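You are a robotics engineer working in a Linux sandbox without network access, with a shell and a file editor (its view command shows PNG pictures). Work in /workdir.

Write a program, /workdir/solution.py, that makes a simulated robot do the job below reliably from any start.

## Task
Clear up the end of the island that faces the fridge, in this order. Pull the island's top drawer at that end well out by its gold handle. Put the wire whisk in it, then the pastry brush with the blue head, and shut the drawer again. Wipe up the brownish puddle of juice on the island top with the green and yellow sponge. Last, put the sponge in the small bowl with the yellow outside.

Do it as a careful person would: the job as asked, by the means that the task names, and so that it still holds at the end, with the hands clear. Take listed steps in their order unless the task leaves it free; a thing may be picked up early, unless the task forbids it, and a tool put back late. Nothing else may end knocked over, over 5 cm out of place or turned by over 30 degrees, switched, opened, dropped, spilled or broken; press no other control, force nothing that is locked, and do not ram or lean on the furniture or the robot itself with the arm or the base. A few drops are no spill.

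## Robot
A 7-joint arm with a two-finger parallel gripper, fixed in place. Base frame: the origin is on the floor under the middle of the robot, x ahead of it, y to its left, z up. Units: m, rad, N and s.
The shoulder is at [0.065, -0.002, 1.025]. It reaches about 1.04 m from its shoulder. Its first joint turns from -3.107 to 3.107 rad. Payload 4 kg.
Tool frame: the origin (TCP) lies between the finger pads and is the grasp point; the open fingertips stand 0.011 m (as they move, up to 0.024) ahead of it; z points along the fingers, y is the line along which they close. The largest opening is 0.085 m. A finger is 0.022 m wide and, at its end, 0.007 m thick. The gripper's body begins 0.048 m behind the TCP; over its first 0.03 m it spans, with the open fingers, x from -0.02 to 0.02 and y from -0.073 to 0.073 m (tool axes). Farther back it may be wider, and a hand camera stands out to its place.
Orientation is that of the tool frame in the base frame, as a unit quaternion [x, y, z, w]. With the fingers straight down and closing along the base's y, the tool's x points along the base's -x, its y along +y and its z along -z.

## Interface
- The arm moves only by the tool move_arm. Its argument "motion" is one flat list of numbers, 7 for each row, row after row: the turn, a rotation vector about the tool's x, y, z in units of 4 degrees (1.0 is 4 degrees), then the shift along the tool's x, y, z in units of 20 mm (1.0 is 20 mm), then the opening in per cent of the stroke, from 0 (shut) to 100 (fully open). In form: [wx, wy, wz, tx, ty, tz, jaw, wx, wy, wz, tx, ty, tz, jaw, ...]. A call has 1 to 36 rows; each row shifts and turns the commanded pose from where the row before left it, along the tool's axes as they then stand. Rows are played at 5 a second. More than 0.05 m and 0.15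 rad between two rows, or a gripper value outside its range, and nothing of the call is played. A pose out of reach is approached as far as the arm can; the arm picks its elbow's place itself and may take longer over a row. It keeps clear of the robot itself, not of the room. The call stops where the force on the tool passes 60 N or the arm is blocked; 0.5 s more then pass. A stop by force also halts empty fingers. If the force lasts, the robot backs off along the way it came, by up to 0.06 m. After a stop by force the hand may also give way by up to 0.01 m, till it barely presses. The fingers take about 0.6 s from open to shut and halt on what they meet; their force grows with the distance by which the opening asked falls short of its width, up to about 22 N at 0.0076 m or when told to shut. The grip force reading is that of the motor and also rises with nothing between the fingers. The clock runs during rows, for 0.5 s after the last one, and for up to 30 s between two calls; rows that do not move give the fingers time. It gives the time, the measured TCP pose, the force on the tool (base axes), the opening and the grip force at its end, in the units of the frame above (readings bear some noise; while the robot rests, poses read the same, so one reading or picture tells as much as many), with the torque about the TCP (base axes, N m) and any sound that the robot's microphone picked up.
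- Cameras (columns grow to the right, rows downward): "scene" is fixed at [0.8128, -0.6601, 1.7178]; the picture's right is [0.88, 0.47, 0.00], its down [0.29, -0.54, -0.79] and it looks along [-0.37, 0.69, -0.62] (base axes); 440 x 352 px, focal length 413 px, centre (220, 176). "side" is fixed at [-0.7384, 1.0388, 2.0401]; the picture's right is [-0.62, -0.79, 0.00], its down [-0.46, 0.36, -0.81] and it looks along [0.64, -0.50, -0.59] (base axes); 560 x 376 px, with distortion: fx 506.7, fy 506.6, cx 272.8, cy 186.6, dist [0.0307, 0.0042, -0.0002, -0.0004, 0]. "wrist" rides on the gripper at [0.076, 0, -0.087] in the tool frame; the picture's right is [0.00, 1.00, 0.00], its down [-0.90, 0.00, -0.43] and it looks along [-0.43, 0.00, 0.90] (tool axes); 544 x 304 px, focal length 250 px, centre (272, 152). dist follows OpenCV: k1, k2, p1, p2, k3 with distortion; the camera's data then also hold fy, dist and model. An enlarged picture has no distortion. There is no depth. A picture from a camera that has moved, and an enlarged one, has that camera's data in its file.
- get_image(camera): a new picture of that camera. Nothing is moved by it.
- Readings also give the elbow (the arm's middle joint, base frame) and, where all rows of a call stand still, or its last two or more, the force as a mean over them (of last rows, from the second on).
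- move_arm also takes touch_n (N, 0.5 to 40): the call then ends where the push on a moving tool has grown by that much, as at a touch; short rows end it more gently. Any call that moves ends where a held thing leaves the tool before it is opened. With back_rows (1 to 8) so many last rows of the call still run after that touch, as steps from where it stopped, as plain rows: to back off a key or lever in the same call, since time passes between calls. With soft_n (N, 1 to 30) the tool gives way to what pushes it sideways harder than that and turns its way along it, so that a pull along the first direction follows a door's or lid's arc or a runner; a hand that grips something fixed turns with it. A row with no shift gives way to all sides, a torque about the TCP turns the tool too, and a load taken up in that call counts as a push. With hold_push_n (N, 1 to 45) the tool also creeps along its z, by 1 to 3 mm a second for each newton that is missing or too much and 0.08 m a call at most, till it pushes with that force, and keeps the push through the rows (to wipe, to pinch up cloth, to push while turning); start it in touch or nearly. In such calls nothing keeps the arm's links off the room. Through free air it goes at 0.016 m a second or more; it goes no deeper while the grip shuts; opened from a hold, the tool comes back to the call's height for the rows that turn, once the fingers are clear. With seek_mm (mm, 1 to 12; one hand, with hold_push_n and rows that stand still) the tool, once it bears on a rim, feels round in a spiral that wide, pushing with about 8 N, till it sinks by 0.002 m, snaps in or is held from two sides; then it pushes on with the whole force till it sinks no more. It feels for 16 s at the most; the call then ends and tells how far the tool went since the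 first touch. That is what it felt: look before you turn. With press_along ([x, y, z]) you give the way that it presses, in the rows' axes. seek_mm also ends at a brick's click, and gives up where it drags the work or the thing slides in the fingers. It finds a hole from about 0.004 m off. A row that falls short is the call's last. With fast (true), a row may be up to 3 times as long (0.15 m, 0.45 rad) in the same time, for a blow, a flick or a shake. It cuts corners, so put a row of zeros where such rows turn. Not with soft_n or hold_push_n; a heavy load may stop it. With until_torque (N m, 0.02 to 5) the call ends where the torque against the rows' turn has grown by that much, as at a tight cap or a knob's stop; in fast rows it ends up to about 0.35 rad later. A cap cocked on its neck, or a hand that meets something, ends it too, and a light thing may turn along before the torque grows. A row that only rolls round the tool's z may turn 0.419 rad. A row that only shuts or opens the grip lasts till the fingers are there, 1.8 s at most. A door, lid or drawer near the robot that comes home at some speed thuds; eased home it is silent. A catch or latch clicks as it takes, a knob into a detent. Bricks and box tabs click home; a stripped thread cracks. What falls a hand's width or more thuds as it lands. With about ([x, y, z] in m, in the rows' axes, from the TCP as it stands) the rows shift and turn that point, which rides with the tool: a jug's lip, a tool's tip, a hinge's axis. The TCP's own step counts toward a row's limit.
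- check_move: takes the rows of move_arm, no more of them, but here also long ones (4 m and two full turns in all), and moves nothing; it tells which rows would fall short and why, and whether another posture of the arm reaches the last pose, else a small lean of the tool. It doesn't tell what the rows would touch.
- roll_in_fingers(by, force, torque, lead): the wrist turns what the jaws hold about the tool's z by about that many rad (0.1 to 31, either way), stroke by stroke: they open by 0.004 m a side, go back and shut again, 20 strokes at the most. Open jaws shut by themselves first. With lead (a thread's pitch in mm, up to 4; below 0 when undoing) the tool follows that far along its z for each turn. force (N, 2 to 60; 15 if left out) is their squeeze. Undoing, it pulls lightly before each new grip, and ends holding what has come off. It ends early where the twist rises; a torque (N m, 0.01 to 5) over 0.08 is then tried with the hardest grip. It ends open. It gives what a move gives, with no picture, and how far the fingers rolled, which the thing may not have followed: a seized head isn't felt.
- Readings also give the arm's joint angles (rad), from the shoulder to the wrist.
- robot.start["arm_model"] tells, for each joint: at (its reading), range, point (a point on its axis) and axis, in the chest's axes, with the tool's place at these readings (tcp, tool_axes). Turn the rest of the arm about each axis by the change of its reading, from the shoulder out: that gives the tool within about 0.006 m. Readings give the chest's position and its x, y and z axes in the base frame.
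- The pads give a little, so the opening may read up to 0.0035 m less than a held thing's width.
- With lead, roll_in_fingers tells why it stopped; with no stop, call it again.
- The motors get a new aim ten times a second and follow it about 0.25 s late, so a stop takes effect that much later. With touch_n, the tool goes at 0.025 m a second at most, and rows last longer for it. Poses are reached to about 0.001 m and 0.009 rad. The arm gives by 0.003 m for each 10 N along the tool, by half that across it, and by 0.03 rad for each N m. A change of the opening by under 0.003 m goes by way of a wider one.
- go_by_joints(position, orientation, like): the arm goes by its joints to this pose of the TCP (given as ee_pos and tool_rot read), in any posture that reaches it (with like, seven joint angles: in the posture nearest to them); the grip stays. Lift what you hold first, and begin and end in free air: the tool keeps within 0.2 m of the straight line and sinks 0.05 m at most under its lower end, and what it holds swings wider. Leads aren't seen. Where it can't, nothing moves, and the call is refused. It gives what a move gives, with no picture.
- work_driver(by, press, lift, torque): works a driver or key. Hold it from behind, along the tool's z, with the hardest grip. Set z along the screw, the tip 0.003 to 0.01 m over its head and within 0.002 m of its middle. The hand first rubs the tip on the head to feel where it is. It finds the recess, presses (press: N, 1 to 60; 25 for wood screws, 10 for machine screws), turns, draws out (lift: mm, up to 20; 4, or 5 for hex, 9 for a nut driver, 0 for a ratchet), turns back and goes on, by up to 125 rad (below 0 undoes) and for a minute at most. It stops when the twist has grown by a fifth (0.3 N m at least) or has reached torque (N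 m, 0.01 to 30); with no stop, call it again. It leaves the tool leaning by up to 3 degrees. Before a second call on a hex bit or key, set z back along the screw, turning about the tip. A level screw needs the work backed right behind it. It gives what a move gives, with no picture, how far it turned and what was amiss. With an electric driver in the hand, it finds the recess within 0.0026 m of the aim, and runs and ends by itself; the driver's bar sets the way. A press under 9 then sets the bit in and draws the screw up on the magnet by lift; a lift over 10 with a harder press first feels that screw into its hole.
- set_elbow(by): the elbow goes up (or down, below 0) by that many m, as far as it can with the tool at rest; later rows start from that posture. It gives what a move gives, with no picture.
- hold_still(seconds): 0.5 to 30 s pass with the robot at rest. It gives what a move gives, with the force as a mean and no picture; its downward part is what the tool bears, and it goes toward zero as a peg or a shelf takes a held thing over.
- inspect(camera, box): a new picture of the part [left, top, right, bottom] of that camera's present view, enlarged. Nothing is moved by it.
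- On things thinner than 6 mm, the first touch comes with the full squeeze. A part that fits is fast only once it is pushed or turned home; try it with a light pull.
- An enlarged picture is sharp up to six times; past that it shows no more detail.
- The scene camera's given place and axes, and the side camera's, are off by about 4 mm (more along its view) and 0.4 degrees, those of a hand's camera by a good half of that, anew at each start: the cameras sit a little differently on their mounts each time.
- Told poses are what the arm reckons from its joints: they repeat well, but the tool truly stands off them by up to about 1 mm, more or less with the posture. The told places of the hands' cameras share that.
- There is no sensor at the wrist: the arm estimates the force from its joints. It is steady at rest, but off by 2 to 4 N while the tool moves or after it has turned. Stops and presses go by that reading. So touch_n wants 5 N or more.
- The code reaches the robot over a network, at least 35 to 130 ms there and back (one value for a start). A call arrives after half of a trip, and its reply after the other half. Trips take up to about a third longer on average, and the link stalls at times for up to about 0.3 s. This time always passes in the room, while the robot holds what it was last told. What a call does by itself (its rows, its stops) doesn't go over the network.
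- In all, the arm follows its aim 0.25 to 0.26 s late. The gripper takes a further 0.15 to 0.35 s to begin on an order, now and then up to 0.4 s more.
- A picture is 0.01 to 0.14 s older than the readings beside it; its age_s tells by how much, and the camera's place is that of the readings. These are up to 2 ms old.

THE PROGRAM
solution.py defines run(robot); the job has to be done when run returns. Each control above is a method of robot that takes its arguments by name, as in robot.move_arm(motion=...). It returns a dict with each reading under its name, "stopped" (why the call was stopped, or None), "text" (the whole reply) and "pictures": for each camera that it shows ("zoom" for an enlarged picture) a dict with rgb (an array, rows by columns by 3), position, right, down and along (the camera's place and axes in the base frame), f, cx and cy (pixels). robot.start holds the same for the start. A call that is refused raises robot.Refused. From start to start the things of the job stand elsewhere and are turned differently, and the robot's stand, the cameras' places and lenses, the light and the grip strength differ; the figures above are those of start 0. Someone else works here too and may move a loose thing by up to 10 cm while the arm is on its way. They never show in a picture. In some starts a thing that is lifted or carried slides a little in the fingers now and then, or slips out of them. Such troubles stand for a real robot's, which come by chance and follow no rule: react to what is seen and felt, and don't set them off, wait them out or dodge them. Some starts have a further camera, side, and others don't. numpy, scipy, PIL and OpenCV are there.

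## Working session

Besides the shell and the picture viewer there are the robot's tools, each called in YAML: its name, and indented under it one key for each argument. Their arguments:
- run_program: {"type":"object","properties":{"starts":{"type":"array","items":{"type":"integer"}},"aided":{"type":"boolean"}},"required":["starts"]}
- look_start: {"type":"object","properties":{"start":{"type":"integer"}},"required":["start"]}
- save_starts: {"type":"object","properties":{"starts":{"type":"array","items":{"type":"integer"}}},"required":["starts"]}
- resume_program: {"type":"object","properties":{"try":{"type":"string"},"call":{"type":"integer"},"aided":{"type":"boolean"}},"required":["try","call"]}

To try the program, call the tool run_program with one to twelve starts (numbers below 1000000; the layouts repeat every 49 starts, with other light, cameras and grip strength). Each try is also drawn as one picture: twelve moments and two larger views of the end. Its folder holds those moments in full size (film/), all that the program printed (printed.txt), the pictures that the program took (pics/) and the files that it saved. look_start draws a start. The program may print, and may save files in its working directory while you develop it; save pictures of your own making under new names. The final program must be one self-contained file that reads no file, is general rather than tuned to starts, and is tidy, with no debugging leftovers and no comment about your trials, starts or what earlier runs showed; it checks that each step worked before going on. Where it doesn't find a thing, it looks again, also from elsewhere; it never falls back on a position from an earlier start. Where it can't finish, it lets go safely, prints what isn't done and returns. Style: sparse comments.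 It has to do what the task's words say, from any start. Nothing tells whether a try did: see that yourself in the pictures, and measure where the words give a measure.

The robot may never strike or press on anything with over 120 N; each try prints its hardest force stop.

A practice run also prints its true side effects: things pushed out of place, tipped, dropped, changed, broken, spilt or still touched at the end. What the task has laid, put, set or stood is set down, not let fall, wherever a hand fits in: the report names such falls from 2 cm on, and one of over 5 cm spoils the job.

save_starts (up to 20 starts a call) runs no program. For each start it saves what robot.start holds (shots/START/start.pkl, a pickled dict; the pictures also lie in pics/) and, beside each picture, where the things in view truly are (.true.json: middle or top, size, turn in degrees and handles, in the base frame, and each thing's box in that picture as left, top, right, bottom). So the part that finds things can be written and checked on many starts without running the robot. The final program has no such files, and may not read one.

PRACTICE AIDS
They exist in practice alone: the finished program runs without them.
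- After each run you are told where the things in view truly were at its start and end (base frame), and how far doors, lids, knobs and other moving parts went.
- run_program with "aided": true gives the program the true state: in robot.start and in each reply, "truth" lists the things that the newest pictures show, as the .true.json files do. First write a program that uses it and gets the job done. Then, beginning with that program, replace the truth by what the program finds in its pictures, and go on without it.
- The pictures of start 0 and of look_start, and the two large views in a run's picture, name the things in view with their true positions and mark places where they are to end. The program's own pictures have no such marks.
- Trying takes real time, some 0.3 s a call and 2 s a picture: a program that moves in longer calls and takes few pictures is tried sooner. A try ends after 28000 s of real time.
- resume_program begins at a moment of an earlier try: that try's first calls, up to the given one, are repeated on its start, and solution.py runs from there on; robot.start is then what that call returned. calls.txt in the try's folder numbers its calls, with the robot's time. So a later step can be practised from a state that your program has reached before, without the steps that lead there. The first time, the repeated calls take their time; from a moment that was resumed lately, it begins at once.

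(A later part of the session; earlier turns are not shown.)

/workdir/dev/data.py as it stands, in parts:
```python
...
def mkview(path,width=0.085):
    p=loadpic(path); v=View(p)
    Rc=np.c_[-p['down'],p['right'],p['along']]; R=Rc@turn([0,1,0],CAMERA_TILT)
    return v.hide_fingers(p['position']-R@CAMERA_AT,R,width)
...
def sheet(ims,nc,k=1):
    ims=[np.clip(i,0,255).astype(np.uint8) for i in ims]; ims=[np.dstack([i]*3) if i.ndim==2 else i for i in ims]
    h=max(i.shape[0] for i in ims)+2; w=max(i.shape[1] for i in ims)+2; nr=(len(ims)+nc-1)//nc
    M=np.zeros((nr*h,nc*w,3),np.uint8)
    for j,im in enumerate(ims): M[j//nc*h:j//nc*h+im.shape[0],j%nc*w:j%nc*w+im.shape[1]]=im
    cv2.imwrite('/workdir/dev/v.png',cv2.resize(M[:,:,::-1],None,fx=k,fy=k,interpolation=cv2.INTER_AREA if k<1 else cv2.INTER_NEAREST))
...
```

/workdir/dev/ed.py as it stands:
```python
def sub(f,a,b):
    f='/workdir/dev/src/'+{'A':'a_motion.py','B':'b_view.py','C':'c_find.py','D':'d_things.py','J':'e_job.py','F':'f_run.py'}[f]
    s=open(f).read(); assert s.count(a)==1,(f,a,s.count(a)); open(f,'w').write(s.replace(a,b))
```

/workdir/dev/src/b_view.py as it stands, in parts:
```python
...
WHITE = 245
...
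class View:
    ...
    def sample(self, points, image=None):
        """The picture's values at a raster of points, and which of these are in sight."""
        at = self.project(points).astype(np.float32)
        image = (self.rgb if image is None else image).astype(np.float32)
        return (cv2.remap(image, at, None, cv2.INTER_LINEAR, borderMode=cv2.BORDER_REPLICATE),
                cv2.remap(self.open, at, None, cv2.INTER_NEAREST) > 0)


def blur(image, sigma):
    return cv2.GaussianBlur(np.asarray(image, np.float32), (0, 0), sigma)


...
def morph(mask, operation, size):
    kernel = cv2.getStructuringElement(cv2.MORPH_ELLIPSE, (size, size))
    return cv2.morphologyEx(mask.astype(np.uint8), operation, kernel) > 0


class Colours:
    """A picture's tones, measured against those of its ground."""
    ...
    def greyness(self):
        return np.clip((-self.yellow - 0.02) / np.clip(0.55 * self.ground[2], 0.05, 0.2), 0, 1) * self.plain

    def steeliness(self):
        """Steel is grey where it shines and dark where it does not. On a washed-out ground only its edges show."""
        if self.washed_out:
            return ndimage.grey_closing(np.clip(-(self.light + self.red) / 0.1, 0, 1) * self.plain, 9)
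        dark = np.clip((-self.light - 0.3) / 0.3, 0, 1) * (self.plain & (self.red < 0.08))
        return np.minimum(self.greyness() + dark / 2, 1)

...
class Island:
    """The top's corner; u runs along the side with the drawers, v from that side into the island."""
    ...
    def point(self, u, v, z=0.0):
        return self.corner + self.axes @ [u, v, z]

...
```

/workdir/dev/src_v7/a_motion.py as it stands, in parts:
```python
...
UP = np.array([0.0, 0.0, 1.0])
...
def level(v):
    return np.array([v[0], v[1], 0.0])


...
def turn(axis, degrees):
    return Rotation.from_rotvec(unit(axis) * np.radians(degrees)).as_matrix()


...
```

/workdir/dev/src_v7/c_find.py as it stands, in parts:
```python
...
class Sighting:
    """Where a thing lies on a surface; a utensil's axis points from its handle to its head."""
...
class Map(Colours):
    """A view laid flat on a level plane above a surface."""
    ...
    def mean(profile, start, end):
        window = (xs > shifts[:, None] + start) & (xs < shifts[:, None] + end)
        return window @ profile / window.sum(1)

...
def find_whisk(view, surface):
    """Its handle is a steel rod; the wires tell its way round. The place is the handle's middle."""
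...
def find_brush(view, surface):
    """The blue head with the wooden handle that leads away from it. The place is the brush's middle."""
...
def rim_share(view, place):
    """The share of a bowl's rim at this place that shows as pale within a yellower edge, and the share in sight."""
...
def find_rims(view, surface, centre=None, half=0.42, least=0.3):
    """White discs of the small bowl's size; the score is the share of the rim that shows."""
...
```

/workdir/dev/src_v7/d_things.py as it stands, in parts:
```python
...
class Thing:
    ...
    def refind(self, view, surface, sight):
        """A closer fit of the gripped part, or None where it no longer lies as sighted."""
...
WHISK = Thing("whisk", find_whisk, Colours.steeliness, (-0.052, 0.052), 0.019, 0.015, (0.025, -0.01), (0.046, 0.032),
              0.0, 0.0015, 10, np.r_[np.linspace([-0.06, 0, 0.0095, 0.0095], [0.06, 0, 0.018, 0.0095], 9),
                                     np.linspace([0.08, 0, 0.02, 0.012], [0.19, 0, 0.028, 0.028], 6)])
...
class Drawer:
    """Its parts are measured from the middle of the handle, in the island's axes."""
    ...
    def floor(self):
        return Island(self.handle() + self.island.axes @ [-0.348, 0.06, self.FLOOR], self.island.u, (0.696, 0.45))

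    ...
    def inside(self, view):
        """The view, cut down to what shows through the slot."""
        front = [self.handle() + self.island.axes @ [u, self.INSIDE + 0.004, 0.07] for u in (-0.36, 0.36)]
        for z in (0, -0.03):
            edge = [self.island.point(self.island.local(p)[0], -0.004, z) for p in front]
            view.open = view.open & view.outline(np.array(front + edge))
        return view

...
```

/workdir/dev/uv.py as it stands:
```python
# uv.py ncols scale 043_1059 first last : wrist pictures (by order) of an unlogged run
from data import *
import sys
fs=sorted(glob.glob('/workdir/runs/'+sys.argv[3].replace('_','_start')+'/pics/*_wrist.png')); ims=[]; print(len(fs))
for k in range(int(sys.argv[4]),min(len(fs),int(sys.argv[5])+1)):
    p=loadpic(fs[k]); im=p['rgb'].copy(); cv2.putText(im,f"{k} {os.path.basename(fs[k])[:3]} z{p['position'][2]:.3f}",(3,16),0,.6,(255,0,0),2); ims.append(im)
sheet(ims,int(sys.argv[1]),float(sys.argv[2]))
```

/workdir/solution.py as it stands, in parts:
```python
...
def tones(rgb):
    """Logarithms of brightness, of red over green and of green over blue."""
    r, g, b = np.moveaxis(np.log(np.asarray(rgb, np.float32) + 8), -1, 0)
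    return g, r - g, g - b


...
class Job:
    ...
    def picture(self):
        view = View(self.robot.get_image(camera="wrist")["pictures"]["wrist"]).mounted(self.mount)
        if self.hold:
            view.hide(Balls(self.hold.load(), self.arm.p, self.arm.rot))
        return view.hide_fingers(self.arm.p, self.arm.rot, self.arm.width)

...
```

View /workdir/dev/v.png

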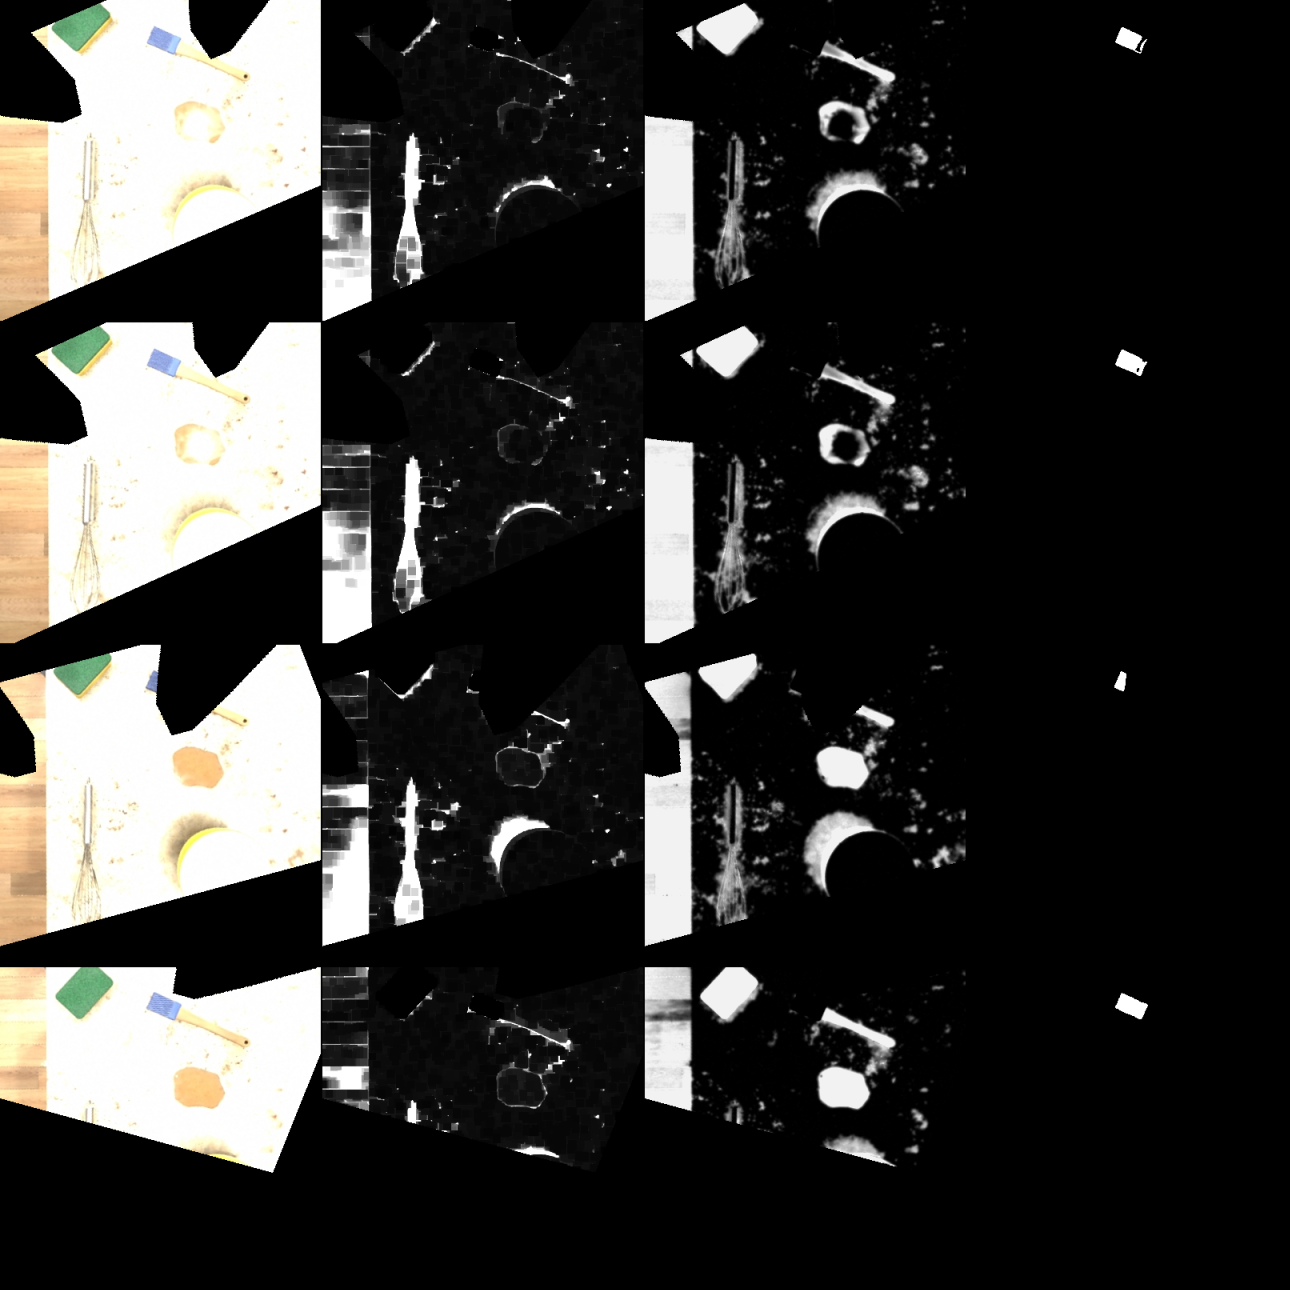

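```bash
cd /workdir/dev; sed -i 's/0, 1) \* self.plain, 9)/0, 1) * self.plain, 11)/' src/b_view.py; ./mk.sh; cat > x10.py <<'E'
import glob,cv2,numpy as np
r=[]
for f in glob.glob('/workdir/runs/0[45]*/pics/*_wrist.png')+glob.glob('/workdir/runs/038_start129/pics/*_wrist.png')+glob.glob('/workdir/runs/028_start162/pics/*_wrist.png'):
    r.append(((cv2.imread(f).min(2)>245).mean(),f))
r.sort(reverse=True); print(len(r))
for a in r[:8]: print(round(a[0],3),a[1])
E
python3 x10.py; cat rfull.py; cat src/z_devlog.py | head -60
```

```text
3897
0.191 /workdir/runs/048_start1111/pics/082_wrist.png
0.134 /workdir/runs/059_start1204/pics/148_wrist.png
0.132 /workdir/runs/048_start1111/pics/085_wrist.png
0.129 /workdir/runs/049_start1124/pics/184_wrist.png
0.121 /workdir/runs/041_start1048/pics/034_wrist.png
0.118 /workdir/runs/028_start162/pics/003_wrist.png
0.093 /workdir/runs/048_start1111/pics/138_wrist.png
0.087 /workdir/runs/056_start1171/pics/040_wrist.png
_run=run
def run(robot):
    import traceback, time
    robot=Spy(robot); t0=time.process_time(); J=[]
    def wrap(o,n,show):
        f=getattr(o,n)
        def g(*a,**k):
            t=time.process_time(); r=f(*a,**k); log('   >',n,show(r),'%.1fs'%(time.process_time()-t)); return r
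        setattr(o,n,g)
    def stage(n):
        f=getattr(Job,n)
        def g(j,*a):
            J[:]=[j]; robot.tag=a[0].name if a else n.split('_')[0]; log('==',robot.tag); n0=robot.n
            try: return f(j,*a)
            except Exception: log(traceback.format_exc()); raise
            finally: print(robot.n-n0,end=' ')
        setattr(Job,n,g)
    S=lambda s: s and (s.place,s.axis,round(float(s.score),2))
    wrap(Thing,'refind',S); wrap(Job,'locate',S); wrap(Thing,'resting',lambda s:(round(s.place[2],3),round(s.axis[2],2)))
    wrap(Job,'juice_left',lambda r:None if r is None else (len(r),r.mean(0))); wrap(Job,'follow_bowl',str); wrap(Job,'sponge_in_bowl',str)
    wrap(Arm,'rank',lambda r:(len(r),r and round(float(r[0][0]),2)))
    for t in (WHISK,BRUSH): 
        def g(view,surface,f=t.find,t=t):
            r=f(view,surface)
            if surface.top<.8: log('   > in drawer',t.name,S(r))
            return r
        t.find=g
    i0=Trouble.__init__
    def init(s,*a): i0(s,*a); log('   !!',type(s).__name__,*a)
    Trouble.__init__=init
    for n in 'survey open_drawer stow shut_drawer wipe put_sponge_away'.split(): stage(n)
    try: _run(robot)
    finally:
        j=J[0]; robot.extra=dict(mount=j.mount,island=j.island and (j.island.corner,j.island.u),puddle=j.puddle); robot.save()


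np.set_printoptions(precision=4, suppress=True, linewidth=220)
def log(*a):
    with open('log.txt', 'a') as f: print(*a, file=f)
class Spy:
    def __init__(s, r):
        s.r = r; s.start = r.start; s.Refused = r.Refused; s.n = 0; s.truth = {}; s.tag = ''; s.pics = []; s.extra = None; s.up(r.start)
    def up(s, o):
        if 'ee_pos' in o: s.p = np.array(o['ee_pos']); s.R = Rotation.from_quat(o['tool_rot']).as_matrix()
        for t in o.get('truth', []):
            old = s.truth.get(t['name']); s.truth[t['name']] = t; c = np.array(t.get('centre', 0))
            if old and 'drawer' not in t['name'] and 'glove' not in t['name'] and np.abs(c - old['centre']).max() > .002:
                log('   MOVED', s.n, t['name'], c, 'by', np.round((c - old['centre']) * 1000), 'in tool', np.round((c - s.p) @ s.R * 1000), t.get('yaw'))
    def save(s):
        import pickle
        pickle.dump(dict(pics=s.pics, truth=s.truth, extra=s.extra), open('meta.pkl', 'wb'))
    def __getattr__(s, name):
        def f(**k):
            opts = {a: b for a, b in k.items() if a not in ('motion', 'position', 'orientation', 'like')}
            try: o = getattr(s.r, name)(**k)
            except s.Refused as e:
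                log('REFUSED', name, opts, e); raise
            s.n += 1; s.up(o)
            if 'ee_pos' in o:
                extra = [l for l in o['text'].split('\n') if l.split(':')[0] not in ('time_s','ee_pos','tool_rot','ft_force','moment','gripper_width','grip_force','joint angles','elbow','chest position','chest axes',"joints allow a turn about the tool's z of")]
                log(f"#{s.n} {o['time_s']} {name[:4]}", len(k.get('motion', [])) // 7, opts or '', o['ee_pos'], 'F', o['ft_force'], 'w', o['gripper_width'], o['grip_force'], 'q', np.round(o['joint angles'], 2),
                    ('dq %.2f' % np.abs(np.array(k['like']) - o['joint angles']).max()) if 'like' in k else '', ' | '.join(extra)[:170])
            elif name == 'check_move': log(f'#{s.n}', name, o['text'][:170])
            else:
                log(f'#{s.n}', name, opts)
                for c, p in o['pictures'].items(): s.pics.append((s.tag, s.n, c, [float(x) for x in p['position']], o.get('truth')))
            return o
        return f
```

run_program:
  starts: [1209]

```text
start 1209: the program ran to its end; ended at 843 s after 427 calls; force stops 0; side effects: none; picture: runs/062_start1209/film.png
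truly, at the start (base frame, m): left top drawer middle [0.793, 0.062, 0.766], slid to 0.0 (shut 0.0, open 0.46); whisk middle [0.7, 0.46, 0.937], turned 45.0 degrees; pastry brush middle [0.646, 0.106, 0.916], turned 159.0 degrees; sponge middle [0.45, 0.219, 0.926]; cereal bowl middle [0.869, 0.307, 0.944], turned 73.0 degrees
truly, at the end (base frame, m): left top drawer middle [0.793, 0.062, 0.766], slid to 0.0 (shut 0.0, open 0.46); whisk middle [0.685, 0.109, 0.767], turned 140.0 degrees; pastry brush middle [0.644, 0.072, 0.748], turned 135.0 degrees; sponge middle [0.433, 0.227, 0.926]; cereal bowl middle [0.869, 0.307, 0.944], turned 73.0 degrees
truly, parts that move: left top drawer slides from 0 (shut) to 460 (open) mm: 0 at the start, 0 to 296.9 on the way, 0 at the end; kitchen scale tare button slides from 0 (shut) to 2 (open) mm: -0 at the start, -0 to -0 on the way, -0 at the end; left pantry door turns from 0 (shut) to 95 (open) degrees: 0 at the start, 0 to 0 on the way, 0 at the end; right pantry door turns from 0 (shut) to 105 (open) degrees: 0 at the start, 0 to 0 on the way, 0 at the end; dial turns from 0 (shut) to 355 (open) degrees: 0 at the start, 0 to 0 on the way, 0 at the end
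Trying again: the whisk could not be gripped.
Trying again: the whisk slipped out.
Trying again: the brush is not seen in the drawer.
Trying again: the sponge is not seen in the bowl.
Trying again: the sponge is not seen in the bowl.
Trying again: the sponge is not seen in the bowl.
Trying again: the sponge is not seen in the bowl.
Trying again: the sponge is not seen in the bowl.
Trying again: the sponge is not seen in the bowl.
Trying again: the sponge is not seen in the bowl.
Not done: putting the brush in the drawer (the brush was not found); putting the sponge in the bowl (the sponge is not seen in the bowl)
```

```bash
cd /workdir/dev; python3 uv.py 6 0.48 062_1209 4 45
```

```text
116
```

View /workdir/dev/v.png

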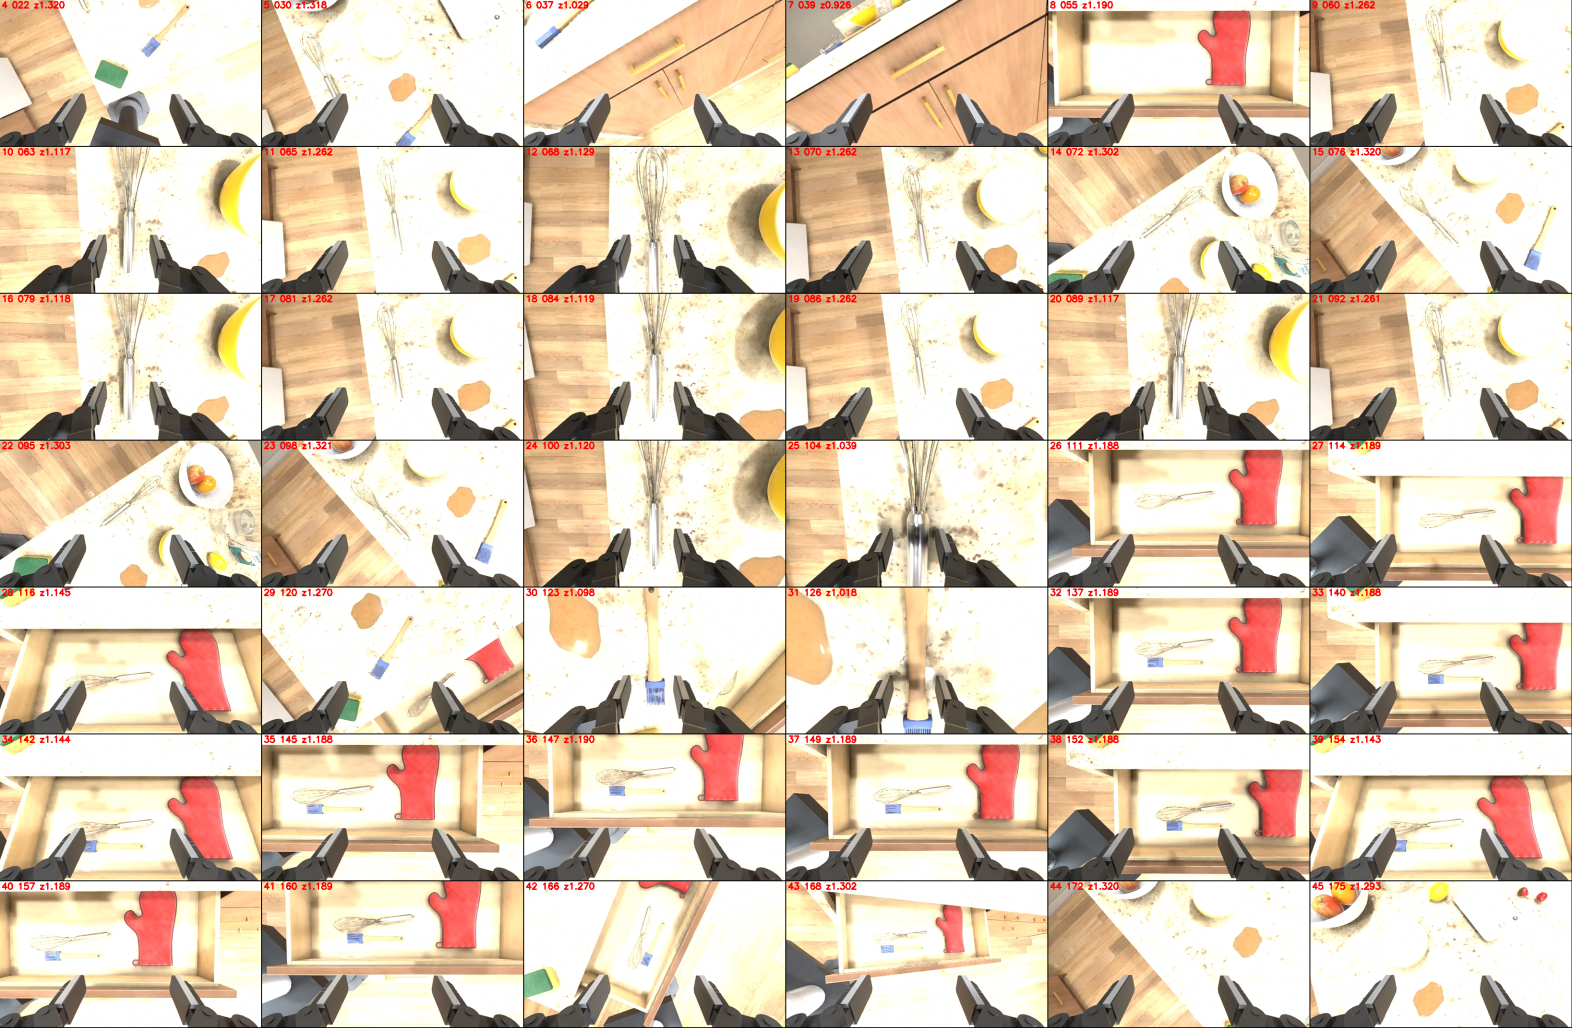

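```bash
cd /workdir/dev; diff src_v7/b_view.py src/b_view.py; python3 uv.py 6 0.48 062_1209 55 78
```

```text
4a5,8
> WHITE = 245
> STONE_YELLOW = 0.12
> 
> 
100a105,106
>         self.washed_out = self.ground[0] - self.ground[2] > tones([WHITE] * 3)[0]
>         self.ground[2] += STONE_YELLOW * self.washed_out
111c117,119
<         """Steel is grey where it shines and dark where it does not."""
---
>         """Steel is grey where it shines and dark where it does not. On a washed-out ground only its edges show."""
>         if self.washed_out:
>             return ndimage.grey_closing(np.clip(-(self.light + self.red) / 0.1, 0, 1) * self.plain, 11)
116a125,126
>         if self.washed_out:
>             return np.clip(1 + self.yellow / STONE_YELLOW, 0, 2.2)
179c189,190
<     vote = blur((total - 0.25 * pairs) / np.maximum(pairs, 1), 1.5)[::2, ::2]
---
>     white = np.all([(rgb.min(2) > WHITE) | ~seen for rgb, seen in (view.sample(grid.points) for view in views)], 0)
>     vote = blur((total + (0.5 * white - 0.25) * pairs) / np.maximum(pairs, 1), 1.5)[::2, ::2]
116
```

View /workdir/dev/v.png

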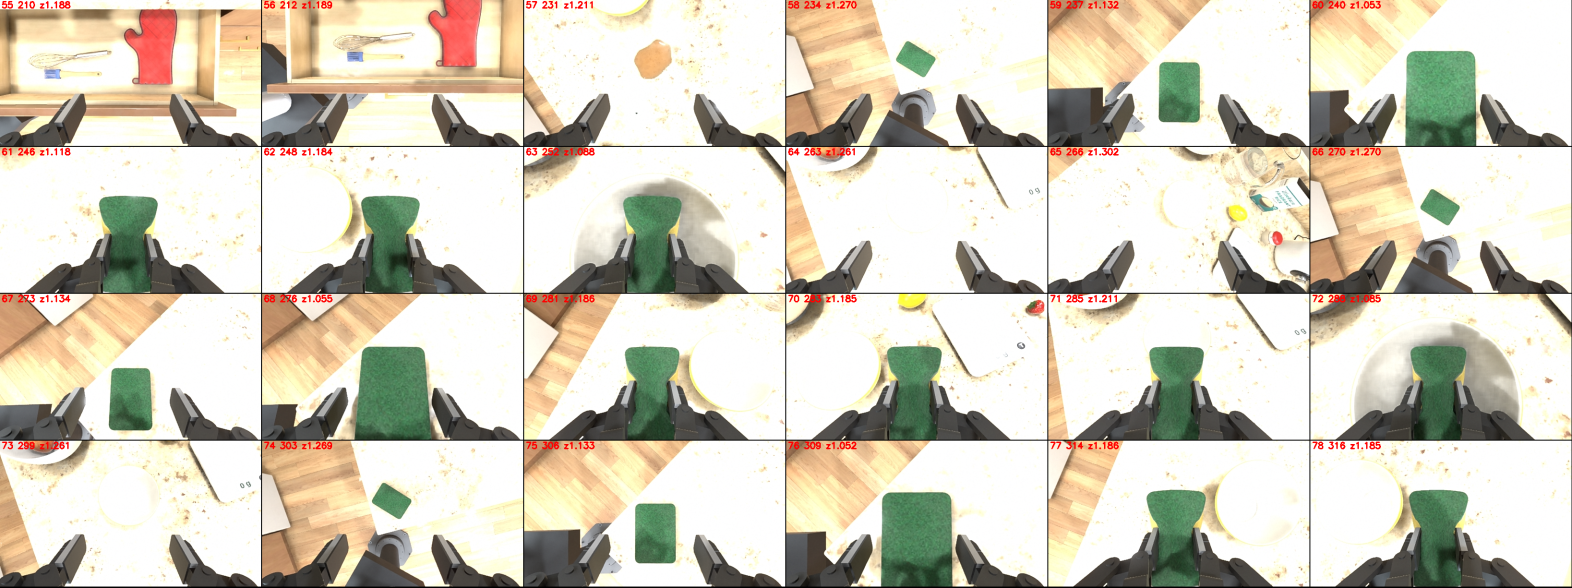

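```bash
cd /workdir/dev; cat > x11.py <<'E'
from data import *
d='/workdir/runs/062_start1209/pics/'
u=turn(UP,-45)@[1,0,0]; isl=Island(np.array([0.329,0.206,0.91]),u)
s=Sighting(np.array([0.645,0.405,0.91]),isl.v); ims=[]
for n in (60,65,70,72,76,81,86,92,95,98):
    v=mkview(d+f'{n:03d}_wrist.png'); f=Map(v,isl,0.014,0.0015); r=find_whisk(v,isl); print(n,f.washed_out,np.round(f.ground,2),r and (r.place,round(r.score,2)))
for n in (63,68,79,84,89,100,104):
    v=mkview(d+f'{n:03d}_wrist.png',0.046); f=Map(v,isl,0.015,0.001,s.place,0.16); r=WHISK.refind(v,isl,s)
    print(n,f.washed_out,np.round(f.ground,2),r and (r.place,round(r.score,2)))
    ims+=[(f.rgb*f.seen[...,None])[60:260,110:210],(255*f.steeliness()*f.seen)[60:260,110:210]]
fl=Island(isl.point(0.07,-0.26,-0.17),u,(0.696,0.45)); dr=Drawer(isl,isl.point(0.43,-0.005,-0.115)); dr.out=0.297
for n in (137,140,142,145,147):
    v=dr.inside(mkview(d+f'{n:03d}_wrist.png')); f=Map(v,dr.floor(),0.008,0.0015); r=find_brush(v,dr.floor()); w=find_whisk(v,dr.floor())
    print(n,f.washed_out,np.round(f.ground,2),r and (r.place,round(r.score,2)),w and round(w.score,2))
sheet(ims,14,1)
E
python3 x11.py
```

```text
60 True [5.57 0.   0.12] (array([0.652, 0.411, 0.91 ]), np.float64(2.1))
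65 True [5.57 0.   0.12] (array([0.669, 0.43 , 0.91 ]), np.float64(2.34))
70 True [5.57 0.   0.15] None
72 True [5.57 0.   0.15] None
76 True [5.57 0.   0.12] (array([0.649, 0.411, 0.91 ]), np.float64(2.41))
81 True [5.57 0.   0.12] (array([0.646, 0.407, 0.91 ]), np.float64(2.34))
86 True [5.57 0.   0.12] (array([0.65, 0.41, 0.91]), np.float64(2.25))
92 True [5.57 0.   0.13] (array([0.647, 0.407, 0.91 ]), np.float64(2.14))
95 False [5.57 0.   0.06] None
98 True [5.57 0.   0.12] (array([0.648, 0.408, 0.91 ]), np.float64(2.31))
63 True [5.57 0.   0.13] None
68 False [5.57 0.   0.12] (array([0.644, 0.406, 0.91 ]), np.float32(0.63))
79 True [5.57 0.   0.13] None
84 False [5.57 0.   0.05] None
89 False [5.57 0.   0.04] None
100 False [5.57 0.   0.09] (array([0.644, 0.406, 0.91 ]), np.float32(0.55))
104 False [5.57 0.   0.08] (array([0.644, 0.407, 0.91 ]), np.float32(0.54))
137 False [5.52 0.03 0.12] None None
140 False [5.57 0.   0.07] None None
142 False [5.53 0.04 0.12] None None
145 False [5.47 0.08 0.13] None None
147 False [5.57 0.   0.1 ] None 2.28
```

View /workdir/dev/v.png

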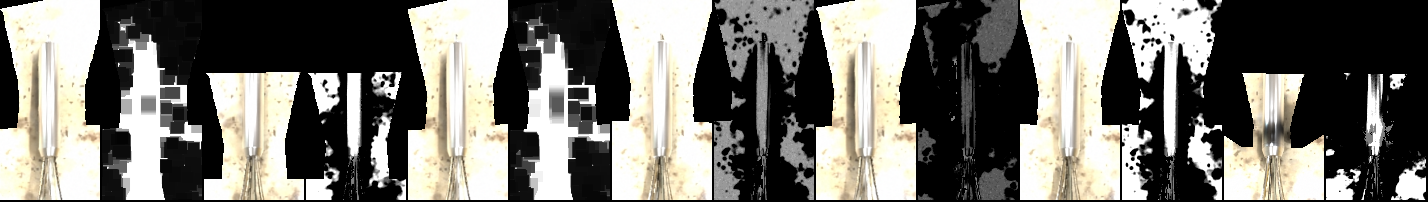

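```bash
cd /workdir/dev; cp src_v7/b_view.py src/b_view.py; python3 - <<'E'
from ed import sub
sub('B','''        self.light, self.red, self.yellow = (tone''','''        self.washed_out = self.ground[0] > np.log(WHITE) and self.ground[1] + self.ground[2] < 0.18
        if self.washed_out:
            self.ground[2] = max(self.ground[2], STONE_YELLOW)
        self.white = np.min(rgb, -1) > WHITE
        self.light, self.red, self.yellow = (tone''')
sub('B','''        return np.minimum(self.greyness() + dark / 2, 1)
''','''        blank = morph(self.white & self.washed_out, cv2.MORPH_OPEN, 15)
        return np.minimum(self.greyness() * ~morph(blank, cv2.MORPH_DILATE, 5) + dark / 2, 1)
''')
sub('B','''        return np.clip((self.red - lost) / 0.13, 0, 2.2)''','''        return np.clip((self.yellow if self.washed_out else self.red - lost) / 0.13, 0, 2.2)''')
sub('B','''class Grid:''','''WHITE = 245
STONE_YELLOW = 0.12


class Grid:''')
sub('B','''    vote = blur((total - 0.25 * pairs) / np.maximum(pairs, 1), 1.5)[::2, ::2]
''','''    white = np.all([(rgb.min(2) > WHITE) | ~seen for rgb, seen in (view.sample(grid.points) for view in views)], 0)
    vote = blur((total + (0.5 * white - 0.25) * pairs) / np.maximum(pairs, 1), 1.5)[::2, ::2]
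''')
E
cat >> x11.py <<'E'
ims=[]
for n in (60,65,70,72,76,86,95,98):
    v=mkview(d+f'{n:03d}_wrist.png'); f=Map(v,isl,0.014,0.0015,s.place+0.06*isl.v,0.2); ims+=[(f.rgb*f.seen[...,None])[:,90:180],(255*f.steeliness()*f.seen)[:,90:180]]
sheet(ims,16,1)
E
python3 x11.py
```

```text
60 True [5.57 0.   0.12] None
65 True [5.57 0.   0.12] (array([0.65 , 0.406, 0.91 ]), np.float64(2.02))
70 True [5.57 0.   0.12] None
72 True [5.57 0.   0.12] None
76 True [5.57 0.   0.12] None
81 True [5.57 0.   0.12] None
86 True [5.57 0.   0.12] None
92 True [5.57 0.   0.12] None
95 True [5.57 0.   0.12] None
98 True [5.57 0.   0.12] None
63 True [5.57 0.   0.12] (array([0.643, 0.407, 0.91 ]), np.float32(0.65))
68 True [5.57 0.   0.12] (array([0.644, 0.406, 0.91 ]), np.float32(0.64))
79 True [5.57 0.   0.12] (array([0.643, 0.406, 0.91 ]), np.float32(0.65))
84 True [5.57 0.   0.12] (array([0.644, 0.406, 0.91 ]), np.float32(0.63))
89 True [5.57 0.   0.12] (array([0.644, 0.406, 0.91 ]), np.float32(0.65))
100 True [5.57 0.   0.12] (array([0.644, 0.406, 0.91 ]), np.float32(0.63))
104 True [5.57 0.   0.12] (array([0.644, 0.407, 0.91 ]), np.float32(0.68))
137 True [5.52 0.03 0.12] (array([ 0.434, -0.14 ,  0.742]), np.float64(1.5)) 2.05
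140 True [5.57 0.   0.12] (array([ 0.432, -0.136,  0.742]), np.float64(1.26)) 2.37
142 True [5.53 0.04 0.12] None 2.54
145 False [5.47 0.08 0.13] None None
147 True [5.57 0.   0.12] (array([ 0.433, -0.143,  0.742]), np.float64(1.23)) 2.65
```

View /workdir/dev/v.png

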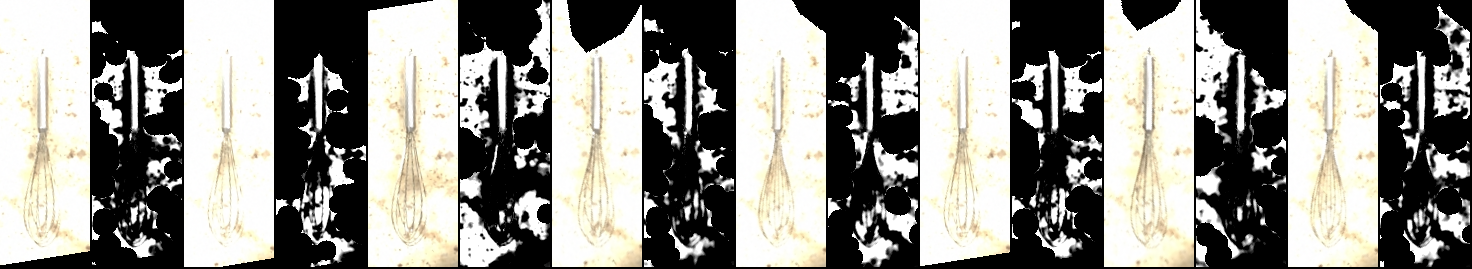

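```bash
cd /workdir/dev; cat > x12.py <<'E'
from data import *
d='/workdir/runs/062_start1209/pics/'
u=turn(UP,-45)@[1,0,0]; isl=Island(np.array([0.329,0.206,0.91]),u)
s=Sighting(np.array([0.645,0.405,0.91]),isl.v)
far=[mkview(d+f'{n:03d}_wrist.png') for n in (60,65,70,72,76,81,86,92,95,98,7)]
near=[mkview(d+f'{n:03d}_wrist.png',0.046) for n in (63,68,79,84,89,100,104)]
def test(name,fn):
    Colours.steeliness=fn; WHISK.shade=fn
    a=[find_whisk(v,isl) for v in far]; b=[WHISK.refind(v,isl,s) for v in near]
    print(name,' '.join('  --   ' if r is None else '%3.0f/%.1f'%((r.place-s.place)@isl.v*1e3,r.score) for r in a),'|',' '.join('--' if r is None else '%.2f'%r.score for r in b))
def dark(self): return np.clip((-self.light - 0.3) / 0.3, 0, 1) * (self.plain & (self.red < 0.08))
for k in (9,11,13,15):
    def fn(self):
        g=self.greyness()
        if self.washed_out: g=g-ndimage.grey_opening(blur(g,1),k)
        return np.clip(g+dark(self)/2,0,1)
    test(f'tophat{k}',fn)
for k in (9,11,13):
  for t in (0.05,0.1):
    def fn(self):
        g=self.greyness()
        if self.washed_out: g=g*ndimage.grey_closing(np.clip(-(self.light+self.red)/t,0,1),k)
        return np.clip(g+dark(self)/2,0,1)
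    test(f'both{k},{t}',fn)
for k in (9,13):
  for t in (0.04,0.08):
    def fn(self):
        g=self.greyness()
        if self.washed_out: g=g*morph(self.light+self.red<-t,cv2.MORPH_CLOSE,k)
        return np.clip(g+dark(self)/2,0,1)
    test(f'bin{k},{t}',fn)
E
python3 x12.py
```

```text
tophat9   5/1.9   --     -0/2.0   --      --      4/1.9   6/1.8  -3/1.9   1/2.0   9/1.7   4/1.9 | -- -- -- -- -- -- --
tophat11   6/2.1   5/1.7   1/2.4   --     23/1.8   7/2.2   7/2.2  -2/2.3   1/2.2   9/1.9   3/1.9 | -- -- -- -- -- -- --
tophat13   8/2.2   5/1.7   3/2.6   --     19/1.8   7/2.4   9/2.0   1/2.3   3/2.2   9/2.0   3/1.9 | -- -- -- -- -- -- --
tophat15   8/2.2   5/1.7   3/2.6   --      --      7/2.4   9/2.1   3/2.3   1/2.2   --      3/1.8 | 0.41 0.47 0.41 0.44 0.47 0.46 0.41
both9,0.05   3/2.1  -1/1.8  -0/2.7   --      6/2.2  -0/2.5  -0/2.3  -0/2.4   1/2.2   3/2.2   3/2.0 | 0.63 0.44 0.61 0.40 0.64 0.49 0.68
both9,0.1   9/2.0   --     -0/2.5   --      7/2.0  -0/2.3  -0/2.1   2/2.4   1/2.3   4/2.3   3/2.1 | 0.59 0.36 0.53 0.35 0.63 0.44 0.68
both11,0.05   3/2.2   --     -2/2.7   --      4/2.1  -2/2.4  -2/2.4  -2/2.4  -0/2.2   3/2.3   3/2.1 | 0.64 0.52 0.62 0.46 0.64 0.56 0.67
both11,0.1   9/2.1   --     -0/2.5   --      7/1.9  -0/2.3  -0/2.1   1/2.4   1/2.2   4/2.2   3/2.2 | 0.59 0.41 0.54 0.40 0.63 0.50 0.68
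both13,0.05   1/2.2   --     -0/2.6   --      4/2.0  -2/2.4  -0/2.3   1/2.4   1/2.2   4/2.3   3/2.0 | 0.64 0.65 0.64 0.62 0.64 0.65 0.68
both13,0.1   7/2.1   --     -0/2.5   --      6/1.9  -0/2.3  -0/2.0   2/2.4   1/2.2   4/2.3   3/2.2 | 0.60 0.62 0.56 0.56 0.64 0.64 0.69
bin9,0.04  16/2.1  33/1.8   1/2.7   --      4/2.2  -2/2.2   1/2.4   2/2.5   0/2.3   3/2.3   1/2.1 | 0.60 0.38 0.55 0.36 0.64 0.45 0.67
bin9,0.08  22/2.0   --     -3/2.2   --     19/1.9  27/2.0  27/1.9   3/2.5   1/2.3   1/2.0   3/2.2 | 0.54 -- 0.44 -- 0.62 0.38 0.66
bin13,0.04  15/2.1  31/1.8  -0/2.8   --      3/2.2  -0/2.5   0/2.4   1/2.5  -0/2.3   3/2.2   1/2.2 | 0.64 0.65 0.58 0.62 0.64 0.65 0.66
bin13,0.08  19/2.0   3/1.7  -3/2.3   --     18/1.9  27/2.1  24/2.0   1/2.5  -0/2.3   3/2.2   3/2.3 | 0.54 0.53 0.46 0.46 0.63 0.64 0.68
```

```bash
cd /workdir/dev; python3 - <<'E'
from ed import sub
sub('B','''        self.white = np.min(rgb, -1) > WHITE
''','')
sub('B','''        """Steel is grey where it shines and dark where it does not."""
''','''        """Steel is grey where it shines and dark where it does not. Dark edges tell it from washed-out stone."""
''')
sub('B','''        blank = morph(self.white & self.washed_out, cv2.MORPH_OPEN, 15)
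        return np.minimum(self.greyness() * ~morph(blank, cv2.MORPH_DILATE, 5) + dark / 2, 1)
''','''        edged = ndimage.grey_closing(np.clip(-20 * (self.light + self.red), 0, 1), 13) if self.washed_out else 1
        return np.minimum(self.greyness() * edged + dark / 2, 1)
''')
sub('C','''    seen = seen.reshape(60, -1).all(1) & (red.min(1) > -0.15)
''','''    blank = rgb.reshape(60, 6, -1, 3).mean(1)[:, 13:].min((1, 2)) > WHITE
    seen = seen.reshape(60, -1).all(1) & (red.min(1) > -0.15) & ~blank
''')
E
cat > x13.py <<'E'
from data import *
d='/workdir/runs/062_start1209/pics/'
u=turn(UP,-45)@[1,0,0]; isl=Island(np.array([0.329,0.206,0.91]),u); b=np.array([0.867,0.307,0.91])
fs=sorted(glob.glob(d+'*_wrist.png'))
for k in [5,9,13,14,15]+list(range(61,116)):
    v=mkview(fs[k],0.03)
    if np.linalg.norm(level(v.position-b))>0.3 and k>20: continue
    print(k,round(v.position[2],3),np.round(rim_share(v,b),2),[((r.place-b).round(3)[:2],round(r.score,2)) for r in find_rims(v,isl,b,0.2,0.06 if v.position[2]<1.1 else 0.3)])
E
python3 x13.py
```

```text
5 1.318 [0.83 0.85] [(array([-0.001,  0.001]), np.float64(0.85)), (array([-0.062,  0.099]), np.float64(0.32))]
9 1.262 [0.5 0.5] [(array([-0.001, -0.001]), np.float64(0.5))]
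13 1.262 [0.67 0.77] [(array([-0.001, -0.001]), np.float64(0.65))]
14 1.302 [0.02 0.02] []
15 1.32 [0.45 0.47] [(array([-0.001,  0.001]), np.float64(0.45))]
61 1.118 [0. 0.] []
62 1.184 [0.6  0.67] [(array([0.001, 0.001]), np.float64(0.62))]
63 1.088 [0.05 0.3 ] [(array([ 0.081, -0.021]), np.float64(0.2)), (array([-0.003,  0.048]), np.float64(0.12))]
64 1.261 [0.27 0.32] [(array([-0.001,  0.001]), np.float64(0.37))]
65 1.302 [0.57 0.6 ] [(array([-0.001, -0.001]), np.float64(0.62)), (array([ 0.106, -0.018]), np.float64(0.32))]
69 1.186 [0.35 0.47] [(array([-0.001, -0.001]), np.float64(0.4))]
70 1.185 [0.42 0.43] [(array([-0.001,  0.001]), np.float64(0.33)), (array([0.133, 0.02 ]), np.float64(0.32))]
71 1.211 [0.32 0.4 ] []
72 1.085 [0.23 0.45] [(array([ 0.058, -0.033]), np.float64(0.17))]
73 1.261 [0.75 0.82] [(array([-0.001,  0.001]), np.float64(0.72)), (array([ 0.007, -0.146]), np.float64(0.32))]
77 1.186 [0.53 0.67] [(array([-0.001, -0.001]), np.float64(0.62))]
78 1.184 [0.68 0.73] [(array([0.001, 0.001]), np.float64(0.7))]
79 1.089 [0.03 0.33] [(array([ 0.081, -0.021]), np.float64(0.2)), (array([-0.02 ,  0.057]), np.float64(0.12))]
80 1.263 [0.43 0.48] [(array([-0.001,  0.001]), np.float64(0.5))]
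84 1.189 [0.35 0.48] [(array([ 0.   , -0.003]), np.float64(0.42))]
85 1.186 [0.42 0.43] [(array([-0.001,  0.001]), np.float64(0.33))]
86 1.21 [0.35 0.4 ] [(array([0.001, 0.001]), np.float64(0.33))]
87 1.084 [0.08 0.4 ] [(array([-0.008,  0.045]), np.float64(0.15))]
88 1.262 [0.58 0.63] [(array([-0.001,  0.001]), np.float64(0.48))]
92 1.184 [0.47 0.65] [(array([-0.001, -0.001]), np.float64(0.52))]
93 1.185 [0.6  0.62] [(array([0.   , 0.003]), np.float64(0.53))]
94 1.21 [0.3  0.32] []
95 1.088 [0.1  0.43] [(array([ 0.065, -0.031]), np.float64(0.12))]
96 1.263 [0.65 0.77] [(array([-0.001,  0.001]), np.float64(0.65))]
100 1.184 [0.53 0.72] [(array([-0.001, -0.001]), np.float64(0.67))]
101 1.089 [0.03 0.35] [(array([ 0.081, -0.024]), np.float64(0.2))]
102 1.262 [0.68 0.77] [(array([-0.001,  0.001]), np.float64(0.68))]
106 1.186 [0.67 0.75] [(array([ 0.   , -0.003]), np.float64(0.75))]
107 1.088 [0.05 0.4 ] [(array([ 0.081, -0.024]), np.float64(0.2))]
108 1.262 [0.4  0.43] [(array([-0.001,  0.001]), np.float64(0.45))]
109 1.303 [0.4  0.42] [(array([-0.001, -0.004]), np.float64(0.37))]
110 1.32 [0.45 0.47] [(array([-0.001,  0.001]), np.float64(0.45))]
114 1.186 [0.67 0.75] [(array([ 0.   , -0.003]), np.float64(0.75))]
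115 1.088 [0.08 0.43] [(array([ 0.066, -0.033]), np.float64(0.13))]
```

```bash
cd /workdir/dev; cp src_v7/c_find.py src/c_find.py; python3 - <<'E'
from ed import sub
sub('J','''        rims = find_rims(self.picture(), self.island, self.bowl, 0.2, least=0.06)
        if arm.p[2] < down[2] + 0.02 and any(np.linalg.norm(rim.place - self.bowl) < 0.02 for rim in rims):
''','''        if arm.p[2] < down[2] + 0.02 and not self.bowl_gone():
''')
sub('J','''    def lay_in_bowl(self):
''','''    def bowl_gone(self):
        """Tells whether the bowl has left its place under the hand. A washed-out picture shows no rim from so near."""
        if Map(self.views[-1], self.island, 0.0, 0.01).washed_out:
            return False
        rims = find_rims(self.picture(), self.island, self.bowl, 0.2, least=0.06)
        return all(np.linalg.norm(rim.place - self.bowl) > 0.02 for rim in rims)

    def lay_in_bowl(self):
''')
E
./mk.sh; awk 'length>120' ../solution.py; diff final_v7.py ../solution.py
cat > x14.py <<'E'
from data import *
r=[]
for f in glob.glob('/workdir/runs/0[345]*/pics/*_wrist.png')+glob.glob('/workdir/runs/028_start162/pics/*_wrist.png'):
    im=cv2.imread(f)[:200:3,100:440:3,::-1]; g=[np.median(t) for t in tones(im)]
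    if g[0]>np.log(WHITE): r.append((g[1]+g[2],np.round(g,2),f))
r.sort(key=lambda t:t[0]); print(len(r),sum(t[0]<0.18 for t in r))
for a in r[:14]: print(a[1],a[2][14:])
E
python3 x14.py
```

```text
344a345,348
> WHITE = 245
> STONE_YELLOW = 0.12
> 
> 
440a445,447
>         self.washed_out = self.ground[0] > np.log(WHITE) and self.ground[1] + self.ground[2] < 0.18
>         if self.washed_out:
>             self.ground[2] = max(self.ground[2], STONE_YELLOW)
451c458
<         """Steel is grey where it shines and dark where it does not."""
---
>         """Steel is grey where it shines and dark where it does not. Dark edges tell it from washed-out stone."""
453c460,461
<         return np.minimum(self.greyness() + dark / 2, 1)
---
>         edged = ndimage.grey_closing(np.clip(-20 * (self.light + self.red), 0, 1), 13) if self.washed_out else 1
>         return np.minimum(self.greyness() * edged + dark / 2, 1)
458c466
<         return np.clip((self.red - lost) / 0.13, 0, 2.2)
---
>         return np.clip((self.yellow if self.washed_out else self.red - lost) / 0.13, 0, 2.2)
519c527,528
<     vote = blur((total - 0.25 * pairs) / np.maximum(pairs, 1), 1.5)[::2, ::2]
---
>     white = np.all([(rgb.min(2) > WHITE) | ~seen for rgb, seen in (view.sample(grid.points) for view in views)], 0)
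>     vote = blur((total + (0.5 * white - 0.25) * pairs) / np.maximum(pairs, 1), 1.5)[::2, ::2]
1599a1609,1615
>     def bowl_gone(self):
>         """Tells whether the bowl has left its place under the hand. A washed-out picture shows no rim from so near."""
>         if Map(self.views[-1], self.island, 0.0, 0.01).washed_out:
>             return False
>         rims = find_rims(self.picture(), self.island, self.bowl, 0.2, least=0.06)
>         return all(np.linalg.norm(rim.place - self.bowl) > 0.02 for rim in rims)
> 
1611,1612c1627
<         rims = find_rims(self.picture(), self.island, self.bowl, 0.2, least=0.06)
<         if arm.p[2] < down[2] + 0.02 and any(np.linalg.norm(rim.place - self.bowl) < 0.02 for rim in rims):
---
>         if arm.p[2] < down[2] + 0.02 and not self.bowl_gone():
81 11
[5.57 0.   0.08] 048_start1111/pics/082_wrist.png
[5.55 0.01 0.14] 031_start19/pics/144_wrist.png
[5.56 0.   0.16] 049_start1124/pics/011_wrist.png
[5.55 0.   0.15] 046_start549/pics/109_wrist.png
[5.56 0.   0.16] 034_start288/pics/142_wrist.png
[5.56 0.   0.16] 034_start288/pics/088_wrist.png
[5.53 0.02 0.15] 028_start162/pics/085_wrist.png
[5.56 0.01 0.16] 034_start288/pics/124_wrist.png
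[5.53 0.   0.17] 034_start288/pics/149_wrist.png
[5.56 0.01 0.17] 048_start1111/pics/085_wrist.png
[5.56 0.   0.18] 055_start1159/pics/010_wrist.png
[5.54 0.01 0.17] 048_start1111/pics/014_wrist.png
[5.56 0.   0.18] 048_start1111/pics/138_wrist.png
[5.51 0.01 0.18] 050_start1132/pics/152_wrist.png
```

run_program:
  starts: [1209]

```text
start 1209: the program ran to its end; ended at 337 s after 150 calls; force stops 0; side effects: none; picture: runs/063_start1209/film.png
truly, at the start (base frame, m): left top drawer middle [0.793, 0.062, 0.766], slid to 0.0 (shut 0.0, open 0.46); whisk middle [0.7, 0.46, 0.937], turned 45.0 degrees; pastry brush middle [0.646, 0.106, 0.916], turned 159.0 degrees; sponge middle [0.45, 0.219, 0.926]; cereal bowl middle [0.869, 0.307, 0.944], turned 73.0 degrees
truly, at the end (base frame, m): left top drawer middle [0.793, 0.062, 0.766], slid to 0.0 (shut 0.0, open 0.46); whisk middle [0.672, 0.16, 0.769], turned 134.0 degrees; pastry brush middle [0.674, 0.043, 0.748], turned -45.0 degrees; sponge middle [0.871, 0.31, 0.951]; cereal bowl middle [0.869, 0.307, 0.944], turned 73.0 degrees; kitchen scale middle [1.089, 0.071, 0.919], turned -45.0 degrees; lemon middle [1.11, 0.262, 0.938], turned -45.0 degrees; water jug middle [1.145, 0.411, 1.015], turned -105.0 degrees
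truly, parts that move: left top drawer slides from 0 (shut) to 460 (open) mm: 0 at the start, 0 to 297.2 on the way, 0 at the end; left pantry door turns from 0 (shut) to 95 (open) degrees: 0 at the start, 0 to 0 on the way, 0 at the end; right pantry door turns from 0 (shut) to 105 (open) degrees: 0 at the start, 0 to 0 on the way, 0 at the end; kitchen scale tare button slides from 0 (shut) to 2 (open) mm: -0 at the start, -0 to -0 on the way, -0 at the end
Trying again: the brush slipped out.
All done.
```

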